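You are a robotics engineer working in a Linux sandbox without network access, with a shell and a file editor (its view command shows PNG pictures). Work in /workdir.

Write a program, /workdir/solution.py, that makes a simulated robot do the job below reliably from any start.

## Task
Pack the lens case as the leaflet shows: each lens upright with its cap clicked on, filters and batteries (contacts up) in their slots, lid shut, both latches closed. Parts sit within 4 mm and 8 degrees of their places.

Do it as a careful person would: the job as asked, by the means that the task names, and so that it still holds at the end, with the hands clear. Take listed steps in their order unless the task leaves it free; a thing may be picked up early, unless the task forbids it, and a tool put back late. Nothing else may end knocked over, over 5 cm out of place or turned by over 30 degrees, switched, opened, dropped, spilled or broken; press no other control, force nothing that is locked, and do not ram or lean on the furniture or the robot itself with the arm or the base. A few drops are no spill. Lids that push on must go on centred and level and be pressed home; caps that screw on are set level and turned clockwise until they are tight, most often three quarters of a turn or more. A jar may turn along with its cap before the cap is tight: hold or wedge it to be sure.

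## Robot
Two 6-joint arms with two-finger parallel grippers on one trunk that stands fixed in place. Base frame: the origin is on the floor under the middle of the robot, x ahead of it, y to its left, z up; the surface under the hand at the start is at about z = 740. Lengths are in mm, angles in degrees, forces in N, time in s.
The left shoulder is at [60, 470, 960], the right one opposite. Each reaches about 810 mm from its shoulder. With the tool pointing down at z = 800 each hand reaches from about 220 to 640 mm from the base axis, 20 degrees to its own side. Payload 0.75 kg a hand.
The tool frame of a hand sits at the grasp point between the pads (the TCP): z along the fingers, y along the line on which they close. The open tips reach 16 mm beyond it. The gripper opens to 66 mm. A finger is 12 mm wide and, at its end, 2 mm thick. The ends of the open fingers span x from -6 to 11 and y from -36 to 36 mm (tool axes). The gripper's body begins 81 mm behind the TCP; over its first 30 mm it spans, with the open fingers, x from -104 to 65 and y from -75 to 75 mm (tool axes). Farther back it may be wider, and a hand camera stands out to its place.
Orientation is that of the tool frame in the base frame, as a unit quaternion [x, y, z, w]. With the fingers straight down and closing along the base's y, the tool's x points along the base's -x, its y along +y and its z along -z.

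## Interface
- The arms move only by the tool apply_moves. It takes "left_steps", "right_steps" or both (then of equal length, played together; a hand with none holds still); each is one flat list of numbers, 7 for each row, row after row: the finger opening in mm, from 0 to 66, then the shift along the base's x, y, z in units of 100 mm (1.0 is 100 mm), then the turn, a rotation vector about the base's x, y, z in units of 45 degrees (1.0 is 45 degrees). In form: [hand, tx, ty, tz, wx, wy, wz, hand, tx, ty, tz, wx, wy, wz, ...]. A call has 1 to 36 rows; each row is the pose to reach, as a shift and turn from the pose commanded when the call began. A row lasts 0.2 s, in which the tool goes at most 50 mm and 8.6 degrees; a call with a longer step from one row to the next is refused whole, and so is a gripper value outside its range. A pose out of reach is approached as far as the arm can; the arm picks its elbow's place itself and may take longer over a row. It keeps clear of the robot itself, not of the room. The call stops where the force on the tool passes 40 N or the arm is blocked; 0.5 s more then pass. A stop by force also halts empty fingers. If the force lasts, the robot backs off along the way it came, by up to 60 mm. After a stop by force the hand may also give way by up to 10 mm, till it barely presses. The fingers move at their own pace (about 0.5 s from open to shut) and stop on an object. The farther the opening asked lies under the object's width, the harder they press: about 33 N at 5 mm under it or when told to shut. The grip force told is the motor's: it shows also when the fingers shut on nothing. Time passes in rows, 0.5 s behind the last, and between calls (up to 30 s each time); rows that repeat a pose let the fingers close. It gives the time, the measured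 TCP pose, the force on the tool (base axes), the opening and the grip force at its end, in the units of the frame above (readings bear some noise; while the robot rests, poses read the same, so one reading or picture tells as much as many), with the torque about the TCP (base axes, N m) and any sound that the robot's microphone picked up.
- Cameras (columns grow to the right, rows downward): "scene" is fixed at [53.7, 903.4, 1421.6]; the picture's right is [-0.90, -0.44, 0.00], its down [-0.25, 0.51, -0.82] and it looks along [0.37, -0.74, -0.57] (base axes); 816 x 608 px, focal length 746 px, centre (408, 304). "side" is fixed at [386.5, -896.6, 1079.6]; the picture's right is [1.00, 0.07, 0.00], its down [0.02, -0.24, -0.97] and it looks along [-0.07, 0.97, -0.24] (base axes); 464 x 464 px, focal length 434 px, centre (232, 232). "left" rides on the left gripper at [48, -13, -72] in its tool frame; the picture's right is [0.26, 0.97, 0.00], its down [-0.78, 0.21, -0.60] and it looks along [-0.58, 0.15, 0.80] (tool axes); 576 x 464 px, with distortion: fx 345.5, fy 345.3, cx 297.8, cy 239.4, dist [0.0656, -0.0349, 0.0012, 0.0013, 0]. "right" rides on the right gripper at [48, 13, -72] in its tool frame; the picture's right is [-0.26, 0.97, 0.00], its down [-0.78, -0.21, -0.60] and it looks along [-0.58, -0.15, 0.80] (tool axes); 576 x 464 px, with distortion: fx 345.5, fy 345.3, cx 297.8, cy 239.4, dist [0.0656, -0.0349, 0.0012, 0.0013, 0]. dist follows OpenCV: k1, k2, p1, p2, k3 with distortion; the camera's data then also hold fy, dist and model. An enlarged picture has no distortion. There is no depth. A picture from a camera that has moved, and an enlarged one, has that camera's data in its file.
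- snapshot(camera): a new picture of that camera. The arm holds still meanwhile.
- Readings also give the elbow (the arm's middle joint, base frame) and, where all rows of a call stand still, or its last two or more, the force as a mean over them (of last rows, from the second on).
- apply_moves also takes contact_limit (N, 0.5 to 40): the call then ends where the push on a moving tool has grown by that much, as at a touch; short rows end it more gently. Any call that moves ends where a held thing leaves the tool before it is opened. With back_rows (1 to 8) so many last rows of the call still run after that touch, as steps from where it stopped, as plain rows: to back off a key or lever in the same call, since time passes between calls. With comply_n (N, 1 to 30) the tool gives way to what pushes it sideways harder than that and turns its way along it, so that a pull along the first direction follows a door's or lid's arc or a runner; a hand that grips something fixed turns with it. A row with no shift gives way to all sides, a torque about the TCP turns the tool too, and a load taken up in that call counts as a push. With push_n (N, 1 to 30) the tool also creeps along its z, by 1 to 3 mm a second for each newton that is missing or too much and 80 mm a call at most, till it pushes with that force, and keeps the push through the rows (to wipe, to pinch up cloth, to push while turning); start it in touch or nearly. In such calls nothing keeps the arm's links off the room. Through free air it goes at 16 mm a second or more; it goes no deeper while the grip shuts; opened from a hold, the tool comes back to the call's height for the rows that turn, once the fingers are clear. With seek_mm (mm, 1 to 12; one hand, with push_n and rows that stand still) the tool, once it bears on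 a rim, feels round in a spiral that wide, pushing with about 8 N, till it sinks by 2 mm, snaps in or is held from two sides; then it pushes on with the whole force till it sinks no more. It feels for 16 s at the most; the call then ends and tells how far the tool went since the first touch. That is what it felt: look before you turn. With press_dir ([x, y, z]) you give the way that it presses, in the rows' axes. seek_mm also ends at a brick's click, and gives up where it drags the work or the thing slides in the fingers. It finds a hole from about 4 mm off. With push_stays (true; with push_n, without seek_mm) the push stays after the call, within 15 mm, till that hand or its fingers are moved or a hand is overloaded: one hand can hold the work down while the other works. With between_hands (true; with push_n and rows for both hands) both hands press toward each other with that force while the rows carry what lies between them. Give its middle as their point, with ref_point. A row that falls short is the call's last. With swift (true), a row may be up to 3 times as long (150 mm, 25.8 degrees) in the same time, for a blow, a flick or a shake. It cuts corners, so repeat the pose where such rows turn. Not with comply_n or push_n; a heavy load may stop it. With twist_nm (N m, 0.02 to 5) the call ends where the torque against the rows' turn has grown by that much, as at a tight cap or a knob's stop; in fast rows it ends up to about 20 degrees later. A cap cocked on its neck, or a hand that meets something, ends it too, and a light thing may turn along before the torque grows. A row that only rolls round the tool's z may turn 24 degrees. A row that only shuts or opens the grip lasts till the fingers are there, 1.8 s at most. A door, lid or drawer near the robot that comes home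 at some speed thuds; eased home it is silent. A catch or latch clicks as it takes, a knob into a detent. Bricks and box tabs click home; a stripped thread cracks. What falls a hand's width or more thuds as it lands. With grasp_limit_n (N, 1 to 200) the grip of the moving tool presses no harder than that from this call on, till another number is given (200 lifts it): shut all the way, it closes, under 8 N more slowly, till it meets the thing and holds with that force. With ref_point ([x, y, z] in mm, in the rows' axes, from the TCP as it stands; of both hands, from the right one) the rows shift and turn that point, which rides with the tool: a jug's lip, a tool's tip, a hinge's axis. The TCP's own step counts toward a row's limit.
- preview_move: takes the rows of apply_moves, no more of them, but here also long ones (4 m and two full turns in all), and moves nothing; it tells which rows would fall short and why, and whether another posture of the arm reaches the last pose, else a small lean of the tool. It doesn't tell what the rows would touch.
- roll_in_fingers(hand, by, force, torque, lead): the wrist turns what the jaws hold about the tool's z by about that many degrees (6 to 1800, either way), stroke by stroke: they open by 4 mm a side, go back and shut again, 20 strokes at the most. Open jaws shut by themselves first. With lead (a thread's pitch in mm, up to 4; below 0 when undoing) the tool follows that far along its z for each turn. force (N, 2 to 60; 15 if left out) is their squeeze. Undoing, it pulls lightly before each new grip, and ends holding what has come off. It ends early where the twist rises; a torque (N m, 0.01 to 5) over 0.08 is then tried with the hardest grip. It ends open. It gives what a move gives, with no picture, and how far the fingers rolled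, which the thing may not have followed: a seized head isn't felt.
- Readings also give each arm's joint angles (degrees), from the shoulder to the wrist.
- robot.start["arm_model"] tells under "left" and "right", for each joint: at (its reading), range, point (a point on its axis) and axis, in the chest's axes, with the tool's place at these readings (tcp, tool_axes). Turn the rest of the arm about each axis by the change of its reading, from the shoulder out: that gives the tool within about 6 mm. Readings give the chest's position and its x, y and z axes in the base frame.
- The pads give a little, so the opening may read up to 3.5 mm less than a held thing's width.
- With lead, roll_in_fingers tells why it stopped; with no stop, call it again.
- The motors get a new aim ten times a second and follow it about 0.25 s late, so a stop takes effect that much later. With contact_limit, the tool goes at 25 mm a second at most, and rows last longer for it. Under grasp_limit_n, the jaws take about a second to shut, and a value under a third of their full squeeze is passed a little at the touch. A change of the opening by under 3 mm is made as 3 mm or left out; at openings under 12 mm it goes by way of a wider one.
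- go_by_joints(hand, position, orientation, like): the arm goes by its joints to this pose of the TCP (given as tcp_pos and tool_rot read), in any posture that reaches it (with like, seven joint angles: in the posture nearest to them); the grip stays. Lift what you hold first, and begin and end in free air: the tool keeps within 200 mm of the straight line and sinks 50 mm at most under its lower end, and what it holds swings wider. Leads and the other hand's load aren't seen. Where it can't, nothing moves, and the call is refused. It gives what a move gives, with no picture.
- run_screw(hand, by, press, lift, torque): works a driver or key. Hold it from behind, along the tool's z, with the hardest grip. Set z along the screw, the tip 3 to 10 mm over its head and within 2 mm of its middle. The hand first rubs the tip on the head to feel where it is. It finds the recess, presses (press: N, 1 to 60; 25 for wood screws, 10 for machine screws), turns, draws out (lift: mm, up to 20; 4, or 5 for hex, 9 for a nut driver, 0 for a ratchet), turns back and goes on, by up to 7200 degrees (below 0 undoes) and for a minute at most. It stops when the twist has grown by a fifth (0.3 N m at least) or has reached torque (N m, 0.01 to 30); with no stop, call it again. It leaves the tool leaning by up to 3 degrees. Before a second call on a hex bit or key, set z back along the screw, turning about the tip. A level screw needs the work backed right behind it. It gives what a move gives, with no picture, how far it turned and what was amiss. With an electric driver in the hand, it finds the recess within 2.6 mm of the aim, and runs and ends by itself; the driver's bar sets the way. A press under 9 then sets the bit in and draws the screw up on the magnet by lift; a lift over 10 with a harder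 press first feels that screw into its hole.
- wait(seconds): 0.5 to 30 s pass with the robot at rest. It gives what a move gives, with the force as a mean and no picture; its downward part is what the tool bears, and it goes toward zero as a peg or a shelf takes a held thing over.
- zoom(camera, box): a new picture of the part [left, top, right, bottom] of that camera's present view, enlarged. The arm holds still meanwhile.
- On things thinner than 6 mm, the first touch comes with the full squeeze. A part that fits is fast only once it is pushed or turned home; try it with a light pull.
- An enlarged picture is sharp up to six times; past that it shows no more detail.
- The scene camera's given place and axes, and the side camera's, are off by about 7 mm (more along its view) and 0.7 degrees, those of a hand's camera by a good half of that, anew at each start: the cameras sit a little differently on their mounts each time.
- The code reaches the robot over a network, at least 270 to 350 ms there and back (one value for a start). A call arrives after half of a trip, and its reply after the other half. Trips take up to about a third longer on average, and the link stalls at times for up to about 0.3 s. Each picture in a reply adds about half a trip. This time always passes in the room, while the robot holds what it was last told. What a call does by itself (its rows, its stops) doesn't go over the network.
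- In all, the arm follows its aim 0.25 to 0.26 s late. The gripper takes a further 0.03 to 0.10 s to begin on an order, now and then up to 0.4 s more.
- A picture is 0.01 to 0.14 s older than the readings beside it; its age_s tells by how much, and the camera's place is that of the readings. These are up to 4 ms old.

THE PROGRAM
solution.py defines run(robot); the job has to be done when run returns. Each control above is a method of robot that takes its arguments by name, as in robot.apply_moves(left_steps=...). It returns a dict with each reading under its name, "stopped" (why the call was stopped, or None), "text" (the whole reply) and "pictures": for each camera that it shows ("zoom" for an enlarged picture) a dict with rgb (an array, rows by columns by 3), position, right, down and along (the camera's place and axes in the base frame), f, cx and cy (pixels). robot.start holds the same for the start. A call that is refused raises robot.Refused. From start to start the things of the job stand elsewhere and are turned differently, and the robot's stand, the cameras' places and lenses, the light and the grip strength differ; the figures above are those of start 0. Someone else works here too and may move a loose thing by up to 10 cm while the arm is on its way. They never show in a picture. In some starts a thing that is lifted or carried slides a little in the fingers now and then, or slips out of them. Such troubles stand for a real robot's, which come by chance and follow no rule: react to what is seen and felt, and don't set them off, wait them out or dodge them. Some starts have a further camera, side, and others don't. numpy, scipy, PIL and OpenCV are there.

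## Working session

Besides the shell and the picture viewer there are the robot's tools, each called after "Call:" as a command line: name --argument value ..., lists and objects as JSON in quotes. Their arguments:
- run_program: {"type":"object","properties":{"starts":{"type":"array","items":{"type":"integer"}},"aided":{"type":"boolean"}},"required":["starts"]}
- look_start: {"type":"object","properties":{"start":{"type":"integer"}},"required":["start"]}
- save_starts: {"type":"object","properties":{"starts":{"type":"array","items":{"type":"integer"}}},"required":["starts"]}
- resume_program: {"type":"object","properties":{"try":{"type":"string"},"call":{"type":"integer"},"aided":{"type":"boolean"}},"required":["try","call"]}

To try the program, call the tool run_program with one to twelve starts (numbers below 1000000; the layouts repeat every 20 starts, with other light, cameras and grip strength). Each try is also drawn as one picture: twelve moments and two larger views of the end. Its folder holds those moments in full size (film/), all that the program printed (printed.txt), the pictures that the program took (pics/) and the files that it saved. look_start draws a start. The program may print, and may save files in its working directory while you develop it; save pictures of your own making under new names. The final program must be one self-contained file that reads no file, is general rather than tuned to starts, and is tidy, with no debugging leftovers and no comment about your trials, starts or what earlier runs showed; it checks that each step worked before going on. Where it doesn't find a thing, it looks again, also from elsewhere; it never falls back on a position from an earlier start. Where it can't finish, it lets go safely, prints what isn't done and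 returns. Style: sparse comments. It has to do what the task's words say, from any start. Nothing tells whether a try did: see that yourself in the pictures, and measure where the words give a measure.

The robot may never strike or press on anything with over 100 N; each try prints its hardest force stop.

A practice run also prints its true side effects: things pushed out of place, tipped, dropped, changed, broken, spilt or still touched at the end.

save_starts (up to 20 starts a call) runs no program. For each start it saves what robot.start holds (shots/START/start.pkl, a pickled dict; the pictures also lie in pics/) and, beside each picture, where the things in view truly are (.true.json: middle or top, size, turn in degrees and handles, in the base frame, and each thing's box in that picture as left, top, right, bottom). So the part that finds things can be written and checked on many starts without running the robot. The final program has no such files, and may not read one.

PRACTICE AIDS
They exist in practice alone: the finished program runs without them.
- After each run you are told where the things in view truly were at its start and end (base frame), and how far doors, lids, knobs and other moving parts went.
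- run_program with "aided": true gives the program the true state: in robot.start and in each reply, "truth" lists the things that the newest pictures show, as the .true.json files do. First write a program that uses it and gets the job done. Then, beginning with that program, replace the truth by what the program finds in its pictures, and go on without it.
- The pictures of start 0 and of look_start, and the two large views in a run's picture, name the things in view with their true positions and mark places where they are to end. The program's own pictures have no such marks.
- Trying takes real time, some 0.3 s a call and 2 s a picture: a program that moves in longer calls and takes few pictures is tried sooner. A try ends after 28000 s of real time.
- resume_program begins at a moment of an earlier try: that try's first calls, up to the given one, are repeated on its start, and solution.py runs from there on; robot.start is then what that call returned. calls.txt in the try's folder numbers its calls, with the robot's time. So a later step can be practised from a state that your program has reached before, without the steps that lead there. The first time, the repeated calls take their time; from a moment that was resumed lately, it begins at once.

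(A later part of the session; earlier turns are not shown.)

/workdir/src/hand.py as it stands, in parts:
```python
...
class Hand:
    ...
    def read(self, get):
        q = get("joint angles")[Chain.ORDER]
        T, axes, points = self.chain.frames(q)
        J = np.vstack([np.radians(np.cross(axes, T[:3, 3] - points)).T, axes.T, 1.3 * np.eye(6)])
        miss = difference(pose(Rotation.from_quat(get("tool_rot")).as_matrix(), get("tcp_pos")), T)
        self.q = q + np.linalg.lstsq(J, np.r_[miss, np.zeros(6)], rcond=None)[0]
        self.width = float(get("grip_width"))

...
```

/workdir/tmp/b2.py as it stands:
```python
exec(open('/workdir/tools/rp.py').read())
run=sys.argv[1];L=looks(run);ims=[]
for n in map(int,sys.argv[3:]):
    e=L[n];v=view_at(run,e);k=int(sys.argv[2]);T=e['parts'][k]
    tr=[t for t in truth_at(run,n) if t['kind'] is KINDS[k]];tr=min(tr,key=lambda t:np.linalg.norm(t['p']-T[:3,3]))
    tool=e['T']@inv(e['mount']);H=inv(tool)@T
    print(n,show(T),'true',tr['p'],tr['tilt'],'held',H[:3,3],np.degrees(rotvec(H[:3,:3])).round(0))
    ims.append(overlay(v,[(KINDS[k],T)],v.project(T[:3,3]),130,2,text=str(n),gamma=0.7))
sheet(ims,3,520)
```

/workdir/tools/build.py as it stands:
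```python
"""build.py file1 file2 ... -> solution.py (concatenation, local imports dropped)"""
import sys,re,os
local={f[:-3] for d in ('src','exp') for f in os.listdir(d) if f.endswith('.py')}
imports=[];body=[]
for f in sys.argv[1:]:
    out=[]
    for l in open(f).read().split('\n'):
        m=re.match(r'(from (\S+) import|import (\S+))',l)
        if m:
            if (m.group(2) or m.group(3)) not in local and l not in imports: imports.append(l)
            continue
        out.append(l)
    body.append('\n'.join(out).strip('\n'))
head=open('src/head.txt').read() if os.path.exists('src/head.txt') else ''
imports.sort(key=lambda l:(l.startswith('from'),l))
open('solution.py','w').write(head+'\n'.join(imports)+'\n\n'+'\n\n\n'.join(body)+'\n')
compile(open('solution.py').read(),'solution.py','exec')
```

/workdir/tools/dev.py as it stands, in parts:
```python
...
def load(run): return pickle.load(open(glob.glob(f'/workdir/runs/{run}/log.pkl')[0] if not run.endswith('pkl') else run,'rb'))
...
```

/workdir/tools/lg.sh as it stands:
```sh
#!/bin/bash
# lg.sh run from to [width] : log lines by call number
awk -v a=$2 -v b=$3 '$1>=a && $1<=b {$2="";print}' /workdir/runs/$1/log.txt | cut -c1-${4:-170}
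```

```bash
cd /workdir; bash tools/lg.sh 030_start51 291 296 190; echo;  bash tools/lg.sh 030_start56 344 352 190 | grep -v "hop\|fingers"; python3 tmp/b2.py 030_start59 10 330 334 344 349; python3 - <<'E'
exec(open('/workdir/tools/rp.py').read())
for run in ('030_start44','030_start45','030_start40'):
    log=load(run);n0=next(int(l.split()[0]) for l in open(f'/workdir/runs/{run}/log.txt') if l.rstrip().endswith('LID'))
    print(run,[(e['n']-n0,len(e['kw'].get('right_steps',[]))//7,np.round(e['r']['right_tcp_pos']).tolist(),e['r'].get('heard')) for e in log if e['kind']=='apply_moves' and n0+4<e['n']<n0+9])
E
```

```text
292  travel r [-51.1, 70.1, 106.4] h89 t21 s180 miss [-1.8, 0.5, 0.3] cpu 0.2
293  look r 172 d0.4/0.1 case[-1.5, -0.9, 0.4] bf0.89/0.7/0.8 w49.1 n1 m0.89 blue filter [-52.6, 70.1, 80.2] t0.3 true [-53.0, 69.0, 81.0] t0
294  hop miss [-2.6, 1.8, 0.1] bias [-0.2, 0.0, 0.0, -0.1, -0.1, -0.1]
295  look r 160 d0.5/0.1 case[-1.6, -0.9, 0.4] bf0.89/0.7/0.8 w49.1 n1 m0.89 blue filter [-54.7, 70.5, 69.7] t0.5 true [-55.0, 70.0, 70.0] t0
296  hop miss [-0.6, -0.2, 1.1] bias [-0.2, 0.1, 0.0, -0.1, -0.1, -0.0]

345  look r 43 d0.3/0.1 case[-0.5, -0.4, 0.0] bf0.94/0.2/0.8 w48.9 n1 m0.94 blue filter [-72.9, -313.6, 75.9] t0.7 true [-73.0, -313.0, 77.0] t0
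345  put at [-50.5, 69.6, 33.0] [-0.0, 0.0, 1.0] depth 32.0
347  travel r [-50.7, 69.6, 106.6] h90 t20 s180 miss [-0.3, 0.6, 1.7] cpu 0.2
348  look r 152 d0.2/0.1 case[-0.3, -0.2, 0.0] bf0.86/0.8/0.8 w48.9 n1 m0.86 blue filter [-50.7, 70.3, 81.6] t0.6 true [-51.0, 70.0, 82.0] t1
350  look r 148 d0.3/0.1 case[-0.2, -0.1, 0.0] bf0.86/0.8/0.8 w48.9 n1 m0.86 blue filter [-49.5, 70.0, 70.7] t0.0 true [-50.0, 70.0, 71.0] t0
352  look r 150 d0.3/0.0 case[-0.1, -0.1, 0.0] bf0.86/0.8/0.8 w48.9 n1 m0.86 blue filter [-48.4, 69.5, 71.5] t0.3 true [-49.0, 69.0, 72.0] t0
330 [-50.2  26.6  84.9] t0.5 true [-50.  28.  83.] 1 held [ 8.31 -0.29 23.17] [179.  -0. -16.]
334 [-50.3  28.4  70.9] t0.1 true [-51.  30.  69.] 1 held [ 7.76 -0.23 23.35] [179.  -0. -14.]
344 [-54.   29.5  67. ] t7.4 true [-54.  31.  65.] 8 held [10.77  0.18 22.23] [176.   0. -28.]
349 [-51.4  28.1  69.4] t0.2 true [-52.  30.  67.] 2 held [10.91  0.22 22.12] [176.   0. -29.]
030_start44 [(5, 1, [548.0, -130.0, 938.0], None), (6, 36, [358.0, -121.0, 847.0], None), (7, 34, [349.0, -148.0, 830.0], 'thud'), (8, 8, [351.0, -181.0, 880.0], None)]
030_start45 [(5, 1, [554.0, -131.0, 943.0], None), (6, 36, [363.0, -119.0, 852.0], None), (7, 34, [355.0, -146.0, 834.0], None), (8, 8, [356.0, -180.0, 887.0], None)]
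030_start40 [(5, 1, [543.0, -123.0, 932.0], None), (6, 36, [351.0, -114.0, 849.0], None), (7, 36, [343.0, -140.0, 831.0], None), (8, 8, [341.0, -174.0, 880.0], None)]
```

View /workdir/tmp/m.png

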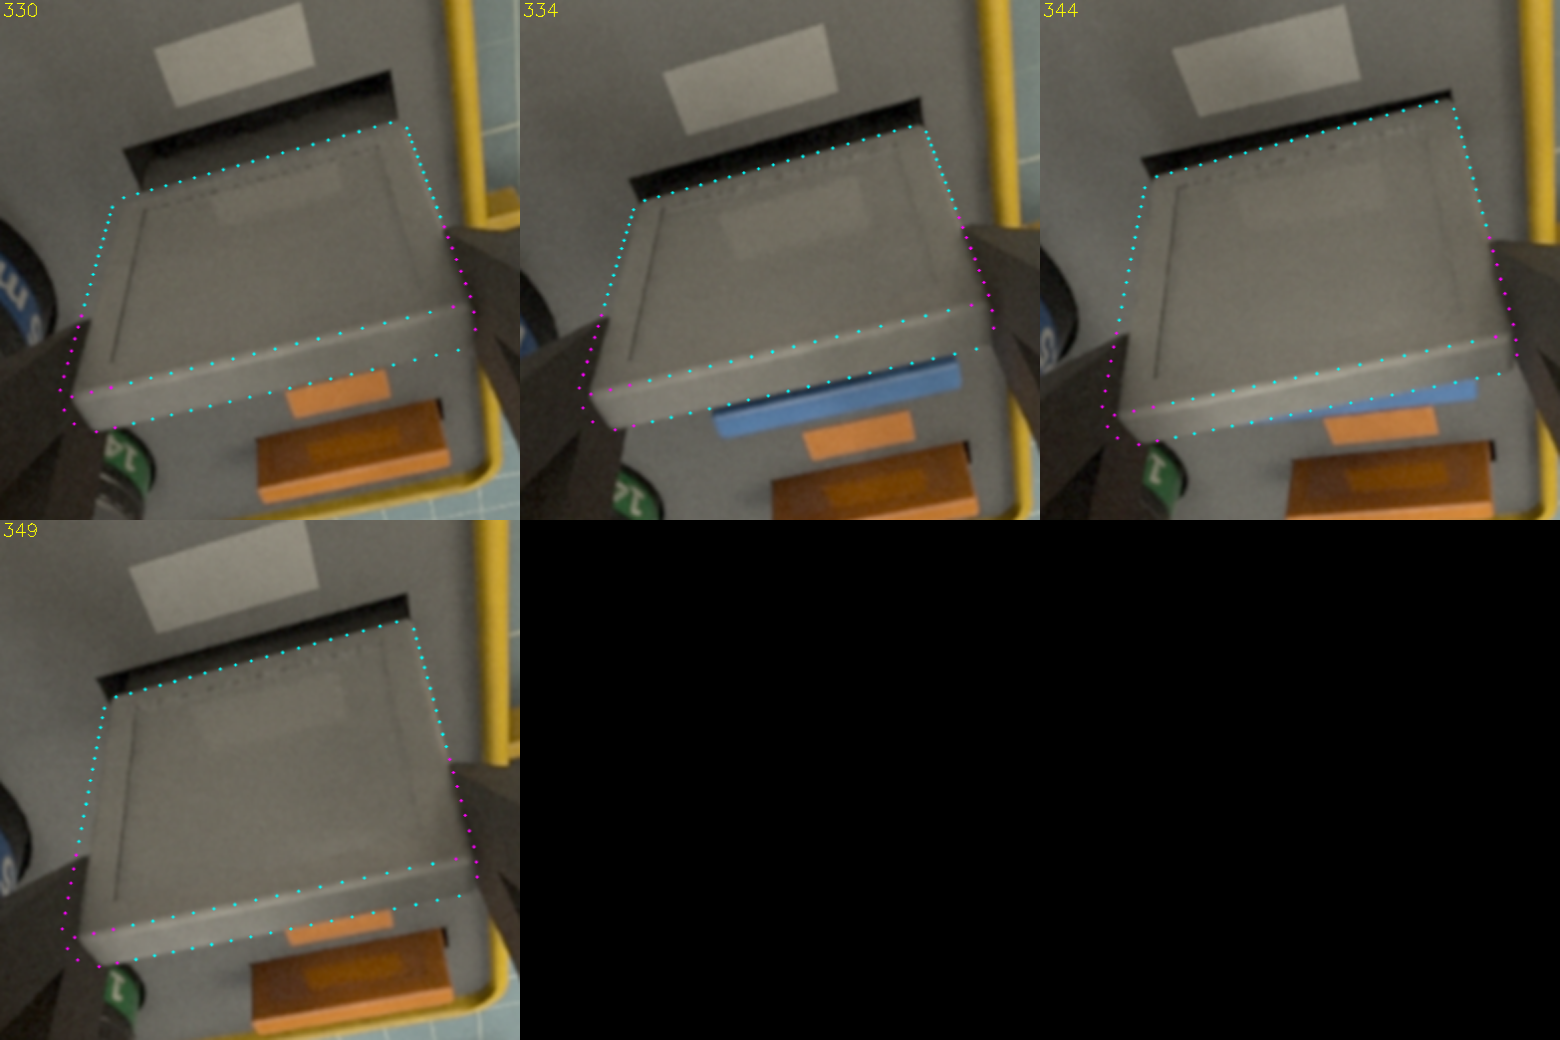

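```bash
cd /workdir; for s in 51 56; do n=$(grep -m1 "lies otherwise" runs/030_start$s/log.txt | awk '{print $1}'); bash tools/lg.sh 030_start$s $((n-7)) $((n+6)) 160 | grep -v "hop\|fingers\|plan "; echo; done
```

```text
303  look r 177 d0.8/0.1 case[-1.7, -1.2, 0.5] bf0.87/0.5/0.5
303  confirm e0.79 off [2.8, -1.5, 7.7] blue filter [-52.2, 65.9, 31.5] t7.7 true [-53.0, 67.0, 33.0] t0
303  pick blue filter [-52.2, 65.9, 31.5] t7.7 true [-53.0, 67.0, 33.0] t0
304  travel r [-80.0, -420.0, 260.0] h0 t10 s180 miss [1.4, -1.9, 2.0] cpu 0.0
306  travel l [-52.5, 73.4, 98.3] h-85 t8 s0 miss [0.2, -1.1, 0.2] cpu 0.0
307  look l 215 d0.2/0.0 case[-1.7, -0.9, 0.5] bf0.87/0.3/0.5
309  look l 177 d0.2/0.1 case[-1.7, -0.9, 0.5] bf0.82/0.4/0.5
309  SETBACK ('it lies otherwise than planned for', ['pack', 'pick'])
313  look l 221 d0.1/0.0 case[-1.6, -0.9, 0.5] bf0.87/0.4/0.5
313  DONE blue filter [-52.4, 67.6, 31.3] t1.6 true [-53.0, 67.0, 33.0] t0
313  PACK grey filter [-74.0, -214.8, 27.2] t0.1 true [-75.0, -215.0, 27.0] t0
313  pick grey filter [-74.0, -214.8, 27.2] t0.1 true [-75.0, -215.0, 27.0] t0
314  travel l [-80.0, 420.0, 260.0] h0 t10 s180 miss [2.6, -0.0, 2.9] cpu 0.0

359  press [-0.0, -0.0, -2.5] off [0.7, -0.6, -0.8] force [-0.3, -1.0, 5.0]
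362  look r 154 d0.3/0.1 case[-0.3, -0.4, 0.1] bf0.85/0.5/0.5
362  confirm e0.84 off [2.5, -1.1, 6.9] blue filter [-49.3, 67.5, 31.9] t6.9 true [-50.0, 69.0, 33.0] t0
362  pick blue filter [-49.3, 67.5, 31.9] t6.9 true [-50.0, 69.0, 33.0] t0
363  travel r [-80.0, -420.0, 260.0] h0 t10 s180 miss [0.7, -1.2, 2.0] cpu 0.0
365  travel l [-49.6, 66.9, 99.3] h-86 t7 s180 miss [1.2, -0.3, 0.8] cpu 0.0
366  look l 197 d0.3/0.1 case[-0.2, -0.3, -0.0] bf0.81/0.0/0.5
366  SETBACK ('it lies otherwise than planned for', ['pack', 'pick'])
370  look l 240 d0.4/0.1 case[-0.1, -0.2, -0.0] bf0.86/0.0/0.5
370  DONE blue filter [-49.4, 70.7, 31.3] t5.1 true [-50.0, 69.0, 33.0] t0
370  PACK grey filter [-75.1, -214.9, 27.0] t0.3 true [-75.0, -215.0, 27.0] t0
370  pick grey filter [-75.1, -214.9, 27.0] t0.3 true [-75.0, -215.0, 27.0] t0
371  travel l [-80.0, 420.0, 260.0] h0 t10 s180 miss [0.6, -0.1, 1.3] cpu 0.0
```

```bash
cd /workdir; wc -l src/*.py; cat tools/b.sh
```

```text
   326 src/bench.py
    69 src/calib.py
   131 src/edges.py
    67 src/gripper.py
   224 src/hand.py
   366 src/job.py
   119 src/kin.py
   133 src/kit.py
   156 src/parts.py
   219 src/plan.py
   205 src/search.py
    95 src/shapes.py
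   139 src/shut.py
    67 src/view.py
  2316 total
#!/bin/bash
# b.sh [spy files...] : build all modules + given files
cd /workdir; python3 tools/build.py src/{kin,view,edges,shapes,gripper,kit,calib,parts,search,hand,plan,bench,job,shut}.py "$@"
```

```bash
cd /workdir; cat src/bench.py
```

```text
import numpy as np
from plan import *

TABLE_SOLID = block((-400, -900, -200), (900, 1200, TABLE))
LEAFLET = Solid(pose(ry(22), (180, 420, TABLE)) @ pose(None, (50, 0, 165)), (50, 290, 165))
PLATFORM = block((-400, -800, 600), (168, 800, 823))
WALLS = [block((x - 2, -145, 0), (x + 2, 145, RIM)) for x in (-88, 88)] \
    + [block((-90, y - 2, 0), (90, y + 2, RIM)) for y in (-143, 143)]
UNSEEN = block((*AREA[0], TABLE), (*AREA[1], 58))
SURVEY = [(-40, 250), (120, 330), (-20, 480), (-130, 330), (-40, -250), (130, -250), (150, -350), (20, -370),
          (-130, -340)]
FURTHER = [(-150, 170), (130, 470), (-130, 520), (0, 580), (190, 220), (0, 70), (-20, -70), (-150, 0), (-150, -170),
           (200, -200)]


class Part:
    """A thing to pack; T is None while its pose is unknown, and last is where it was."""

    def __init__(self, kind):
        self.kind, self.name = kind, f"{kind.colour} {kind.family}".strip()
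        self.T, self.last, self.match = None, None, 0.0
        self.packed = self.snapped = self.sought = self.tried = False
        self.grips, self.failed, self.rounds = grips_for(kind), [], 0

    @property
    def solid(self):
        return self.kind.solid.moved(self.T)

    def lose(self):
        if self.T is not None:
            self.T, self.last, self.packed, self.sought = None, self.T[:3, 3], False, False


class Bench:
    """What is known of the work, and the ways to look at it and to move about it."""

    def __init__(self, robot):
        self.link = Link(robot)
        self.hands = [Hand(self.link, side) for side in ("left", "right")]
        self.parts = [Part(kind) for kind in KINDS]
        self.case, self.lid, self.latches = np.eye(4), LID_OPEN, dict.fromkeys(LATCHES, LATCH_OPEN)
        self.busy, self.carried, self.held = [], None, None
        self.white, self.errors, self.barred, self.rng = {}, [], [], np.random.default_rng(0)

    def screens(self, *skip):
        """Solids that stand on the mat and on the case."""
        return [RACK_SOLID, LID_SOLID.moved(self.case @ lid_pose(self.lid))] \
            + [LATCH_SOLID.moved(self.case @ latch_pose(*latch)) for latch in self.latches.items() if latch[0] not in skip] \
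            + [part.solid for part in self.parts if part.T is not None and part not in skip]

    def solids(self, *skip):
        return self.screens(*skip) + [FOAM_SOLID.moved(self.case)]

    def room(self, *skip, extra=()):
        return Room(self.solids(self.carried, *skip) + [wall.moved(self.case) for wall in WALLS] + list(extra)
                    + [TABLE_SOLID, MAT_SOLID, LEAFLET, PLATFORM.moved(self.hands[0].calib.base())], self.barred)

    def start(self):
        self.hands[1].jump(self.hands[1].chain.ik(pose(tool_rot(0, 10, 180), (330, -420, 1050))))
        for hand in self.hands:
            self.use(hand)
            self.find_bearings(hand)
            T = vantage(hand, FOAM * UP - 20 * X, (0, -55, 213), self.room(extra=[UNSEEN]), [], -hand.sign * np.array([90, 70, 50]))
            if T is not None:
                self.travel(hand, T)
                self.look(hand)

    def find_bearings(self, hand):
        for x, y, tilt in ((390, 40, 36), (400, 40, 48), (330, 40, 30), (360, -30, 40), (360, 110, 40)):
            q = hand.chain.ik(pose(tool_rot(-20 * hand.sign, tilt), (x, y + 30 * hand.sign, 990)))
            if q is None:
                continue
            hand.calib.restart(np.eye(4))
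            hand.jump(q)
            hand.check_mount()
            seen = find_case(hand.picture(), 751)
            if seen is not None:
                hand.calib.restart(self.case @ inv(seen))
                if self.look(hand, 0.3).score > 100:
                    return
        raise Setback("the open case was not found")

    def use(self, *hands):
        """Parks any other hand that is still over the work."""
        for other in [hand for hand in self.busy[::-1] if hand not in hands]:
            self.travel(other, pose(tool_rot(0, 10, 180), (-80, 420 * other.sign, 260)))
            self.busy.remove(other)
        self.busy += [hand for hand in hands if hand not in self.busy]

    def travel(self, hand, T, *skip, fine=False):
        """Goes to T over everything; a fine approach ends from above and teaches the arm its error there."""
        body = finger_points(hand.width)[::2]
        hanging = np.zeros((0, 3))
        if self.carried is not None and hand.load:
            shape = self.carried.kind.solid.points(15)
            body = np.vstack([body, carry(self.held, shape)])
            hanging = shape - np.linalg.norm(self.held[:3, 3] - PINCH) * UP
        if not hand.synced or hand.chain.slack(hand.q) < 3.5:
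            hand.jump(np.clip(hand.q, *(hand.chain.range + (6, -6)).T))
        others = [solid for other in self.busy if other is not hand for solid in other.solids()]
        try:
            down = hand.descent(T) if fine else [hand.joints(T, hand.calib.joints(T))]
            path = route(hand, down[0], self.room(*skip, extra=others), self.room(extra=[UNSEEN] + others),
                         lambda at: np.vstack([carry(at, body), carry(at, PINCH) + hanging]))
        except Setback:
            self.barred.append(T)
            raise
        hand.follow(np.vstack([path[:-1], down]), fine=fine)
        if fine:
            hand.adapt()

    def look(self, hand, spread=0.7):
        """Takes a picture, and by it corrects the hand's pose, the case's and those of the parts nearby."""
        view = hand.picture()
        expected, cov = hand.calib.expect(hand.q)
        if self.carried is not None:
            self.carried.T = hand.T @ self.held
        fix = self.place_view(view, expected, cov, spread)
        view.score = fix.score if fix.share > 0.4 else 0
        if view.score > 30:
            hand.calib.learn(hand.q, fix.camera, fix.info)
            self.shift_case(fix.case)
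        view.T = hand.T @ hand.calib.mount
        white = mat_colour(view, self.case, self.solids())
        if white is not None or hand not in self.white:
            self.white[hand] = np.array([-0.1, -0.08, 4.8]) if white is None else white
        view.maps = colour_maps(view, self.white[hand], self.case)
        if self.carried is not None:
            self.measure_held(hand, view)
        for part in self.parts:
            if part.T is not None and part is not self.carried and self.lid == LID_OPEN and (not part.packed or self.bare(part)):
                self.check(part, view)
        return view

    def place_view(self, view, expected, cov, spread):
        """Tracks the camera; where the case does not match, it may have been moved a little or far."""
        def attempt(case, spread, screens):
            view.T = expected
            return track(view, cov, case, spread, screens, self.lid == LID_OPEN)

        best = attempt(self.case, spread, self.screens())
        if best.share < 0.65:
            others = [attempt(self.case, 5.0, self.screens())]
            view.T = expected
            seen = find_case(view, 0.0)
            if seen is not None:
                others.append(attempt(shifted(seen, -seen[2, 3] * UP), 4.0, self.screens()[:1]))
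            better = [fix for fix in others if fix.share > best.share + 0.15 and fix.score > best.score + 15]
            best = max(better, key=lambda fix: fix.score, default=best)
        return best

    def shift_case(self, case):
        for part in self.parts:
            if part.T is not None and np.all(np.abs(carry(inv(self.case), part.T[:3, 3])[:2]) < CASE):
                part.T = case @ inv(self.case) @ part.T
        self.case = case

    def bare(self, part):
        """Whether a part is a lens with no cap on or near it."""
        if part.kind.family != "lens":
            return False
        cap = self.partner(part)
        return cap.T is not None and np.linalg.norm(cap.T[:3, 3] - part.T[:3, 3]) > 80

    def check(self, part, view):
        """Follows a part that shows well in a picture, or gives it up as gone."""
        p = part.T[:3, 3]
        if np.linalg.norm(p - view.eye) > 270 or not view.inside(view.project(p), -40):
            return
        level = angle_between(levelled(part.kind, part.T), part.T) < 1
        seen = either_way(part.kind, [view], part.T, FLAT if level else LOOSE, self.solids(part))
        part.match = seen.edges
        if seen.sight > 0.3 and seen.edges > 0.52 + 0.12 * part.packed:
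            part.T = seen.T
        elif seen.sight > 0.6 and seen.edges < 0.35:
            part.lose()

    def take(self, hand, part, width):
        """Notes a part as held; the pads have centred and squared it."""
        held = inv(hand.T) @ part.T
        R = held[:3, :3]
        across = unit(Y - R[1, 2] * R[:, 2]) if part.kind.round else max(np.vstack([R.T, -R.T]), key=lambda a: a[1])
        self.held = self.anchor = pose(rot(np.cross(across, Y)) @ R, held[:3, 3] * (1, 0, 1))
        self.carried, self.width, self.play = part, width, 1.0
        part.packed, hand.load = False, part.kind.mass

    def measure_held(self, hand, view):
        """The carried part's pose in the fingers; only a clearly better match shows that it has slid or swung."""
        part, tool = self.carried, hand.T
        pinch, axis, before = carry(tool, PINCH), tool[:3, 1], tool @ self.anchor
        axes = block_diag(tool[:3, :3], tool[:3, :3])
        still = axes @ np.diag(self.play * np.array([1, 0.6, 1, 1, 1, 1])) ** 2 @ axes.T
        slips = np.array([[0, 0, 2, 0, 0, 0], 3 * np.r_[np.radians(np.cross(axis, before[:3, 3] - pinch)), axis]])
        level, solids = np.r_[unit(np.cross(axis, UP)), 0, 0, 0], [FOAM_SOLID.moved(self.case)]

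        def moved(swing, slide, aside=0):
            turn = pose(rot(np.radians(swing) * axis), pinch - slide * UP + aside * level[:3]) @ pose(None, -pinch)
            cov = still + slips.T @ slips + 2 * bool(aside) * np.outer(level, level)
            seen = Sighting(part.kind, [view], turn @ before, cov, solids, 10)
            seen.score -= 0.07 + 0.001 * apart(seen.T, before)
            return seen

        near = [(swing, slide) for slide in (0, 3, 6, -3) for swing in (0, 5, -5, 10, -10)]
        aside = [(0, slide, way) for slide in (-3, 1, 5, 9, 13) for way in (-6, -2, 2, 6)]
        far = [(swing, slide) for slide in (-8, 0, 5, 10, 15) for swing in (0, 18, -18, 28, -28, 40, -40, 60, -60)]
        best = unmoved = either_way(part.kind, [view], before, still, solids, 3 + 4 * self.play)
        for enough, moves in ((0.85, near), (0.6, aside), (0.55, far)):
            if best.edges < enough:
                best = max([best] + [moved(*move) for move in moves], key=lambda seen: seen.score)
        part.match = best.edges
        if best.edges > 0.4:
            self.held = inv(tool) @ best.T
            if best is not unmoved or self.play > 0.3 or angle_between(best.T, before) > 90:
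                self.anchor, self.play = self.held, 0.3
        part.T = tool @ self.held

    def view_of(self, point, distance, other_eye=None):
        """A picture of a point, by the hand at work if that can get one well, else by the one on that side."""
        room = self.room(extra=[UNSEEN])
        hands = sorted(self.hands, key=lambda h: -h.sign * point[1] - 170 * (h in self.busy))
        for hand in hands if self.carried is None else self.busy[:1]:
            aim = (0, -0.26, 1) if self.carried is None else (0.42, -0.33, 1)
            T = vantage(hand, point, distance * unit(aim), room, self.screens()[:2], other_eye=other_eye)
            if T is not None:
                try:
                    self.use(hand)
                    self.travel(hand, T)
                except Setback:
                    continue
                return self.look(hand)
        return None

    def seats(self, part):
        """The places in the case that a part belongs in."""
        kind = part.kind
        if kind.family == "cap":
            lens = self.partner(part)
            return [Place(pose(None, carry(lens.T, (lens.kind.half[2] + 4) * UP)))] if lens.packed else []
        if kind.family == "lens":
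            spots = [pose(None, (LENS_ROW, LENS_HOLES[kind.colour][0], 0))]
        else:
            spots = [pose(rz(90), (SLOT_ROW, y, 0))
                     for y in ([FILTER_SLOTS[kind.colour]] if kind.family == "filter" else BATTERY_SLOTS)]
        return self.free(part, [Place(shifted(self.case @ T, (FLOOR + kind.half[2]) * UP), FOAM - FLOOR) for T in spots])

    def slots(self, part):
        """All slots that a filter can stand in."""
        if part.kind.family != "filter":
            return []
        return self.free(part, [Place(pose(rz(90), (RACK_ROW, y, 27)), 12) for y in RACK_SLOTS] + [
            Place(self.case @ pose(rz(90), (SLOT_ROW, y, FLOOR + 25)), FOAM - FLOOR) for y in FILTER_SLOTS.values()])

    def free(self, part, places):
        others = [p.solid for p in self.parts if p.T is not None and p is not part]
        return [place for place in places if all(s.distance(place.T[:3, 3]) > 0 for s in others)]

    def partner(self, part):
        """A cap's lens, or a lens's cap."""
        return next(p for p in self.parts if p.kind.round and p is not part and p.kind.colour == part.kind.colour)

    def in_holes(self, part, views):
        """Sightings of a part in the slots and seats, and stuck in the one by which it was lost."""
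        found = []
        for place in self.slots(part) + self.seats(part) * (part.last is not None):
            found.append(either_way(part.kind, views, place.T, FLAT, self.solids()))
            found[-1].score += 0.08
            if part.last is not None and np.linalg.norm((place.T[:3, 3] - part.last)[:2]) < 15:
                for rise in np.arange(0, place.depth + 7, 6):
                    found.append(Sighting(part.kind, views, shifted(place.T, rise * UP), STUCK, self.solids(), 14))
        return found

    def identify(self, views, grid):
        """Looks for all lost parts in the views and gives those that are found."""
        lost = [part for part in self.parts if part.T is None]
        hints = [seen for part in lost for seen in self.in_holes(part, views)]
        tops = [carry(p.T, grid_over(np.array([[-15, -15], [16, 16]]), self.case) * (1, 1, 0) + p.kind.half[2] * UP)
                for p in self.parts if p.packed and p.kind.round]
        grid = np.vstack([grid[LEAFLET.distance(grid) > 10]] + tops)
        for seen in identify([part.kind for part in lost], views, grid, self.case, self.solids(), hints, self.errors):
            next(part for part in lost if part.kind is seen.kind and part.T is None).T = seen.T
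        return [part for part in lost if part.T is not None]

    def survey(self):
        views = [self.view_of(np.array([*spot, 20.0]), 290) for spot in SURVEY]
        grid = grid_over(AREA, self.case)
        self.identify([view for view in views if view is not None], grid[grid[:, 2] < FOAM])

    def search(self, part):
        """Looks for a lost part, first round where it was and then farther and farther off."""
        spots = [np.array([*spot, 20.0]) for spot in FURTHER + SURVEY[::-1]]
        if part.last is not None:
            at = np.array([*np.clip(part.last[:2], AREA[0] + 30, AREA[1] - 90), 20.0])
            spots = [at, at - 40 * X] + sorted(spots, key=lambda spot: np.linalg.norm(spot - at))
        views = []
        for spot in spots:
            view = self.view_of(spot + np.append(self.rng.uniform(-15, 15, 2), 0), 270)
            if view is None:
                continue
            views = views[-4:] + [view]
            grid = grid_over(AREA, self.case)
            for found in self.identify(views, grid[view.inside(view.project(grid))]):
                if found.T is not None:
                    views += self.verify(found, views[-1])
            if part.T is not None:
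                return
        raise Setback("it was not found")

    def verify(self, part, first):
        """A second look, close by and from another side, which a false find does not stand; gives the new views."""
        T, part.T = part.T, None
        view = self.view_of(T[:3, 3], 215, first.eye)
        if view is None:
            part.T = T
            return []
        both = [first, view]
        seen = [either_way(part.kind, both, T, cov, self.solids()) for cov in (FLAT, STUCK)]
        best = seen[1] if seen[1].score > seen[0].score + 0.07 else seen[0]
        if best.edges < 0.7:
            best = max(best, shaken(resting(part.kind, both, T, self.case, self.solids()), both, self.case, self.solids()),
                       key=lambda s: s.score)
        close = Sighting(part.kind, [view], best.T, FLAT / 100, self.solids(), 3)
        if close.sight < 0.25 or close.edges > 0.55:
            part.T = best.T
        else:
            self.errors.append((part.kind, T[:3, 3]))
        return [view]
```

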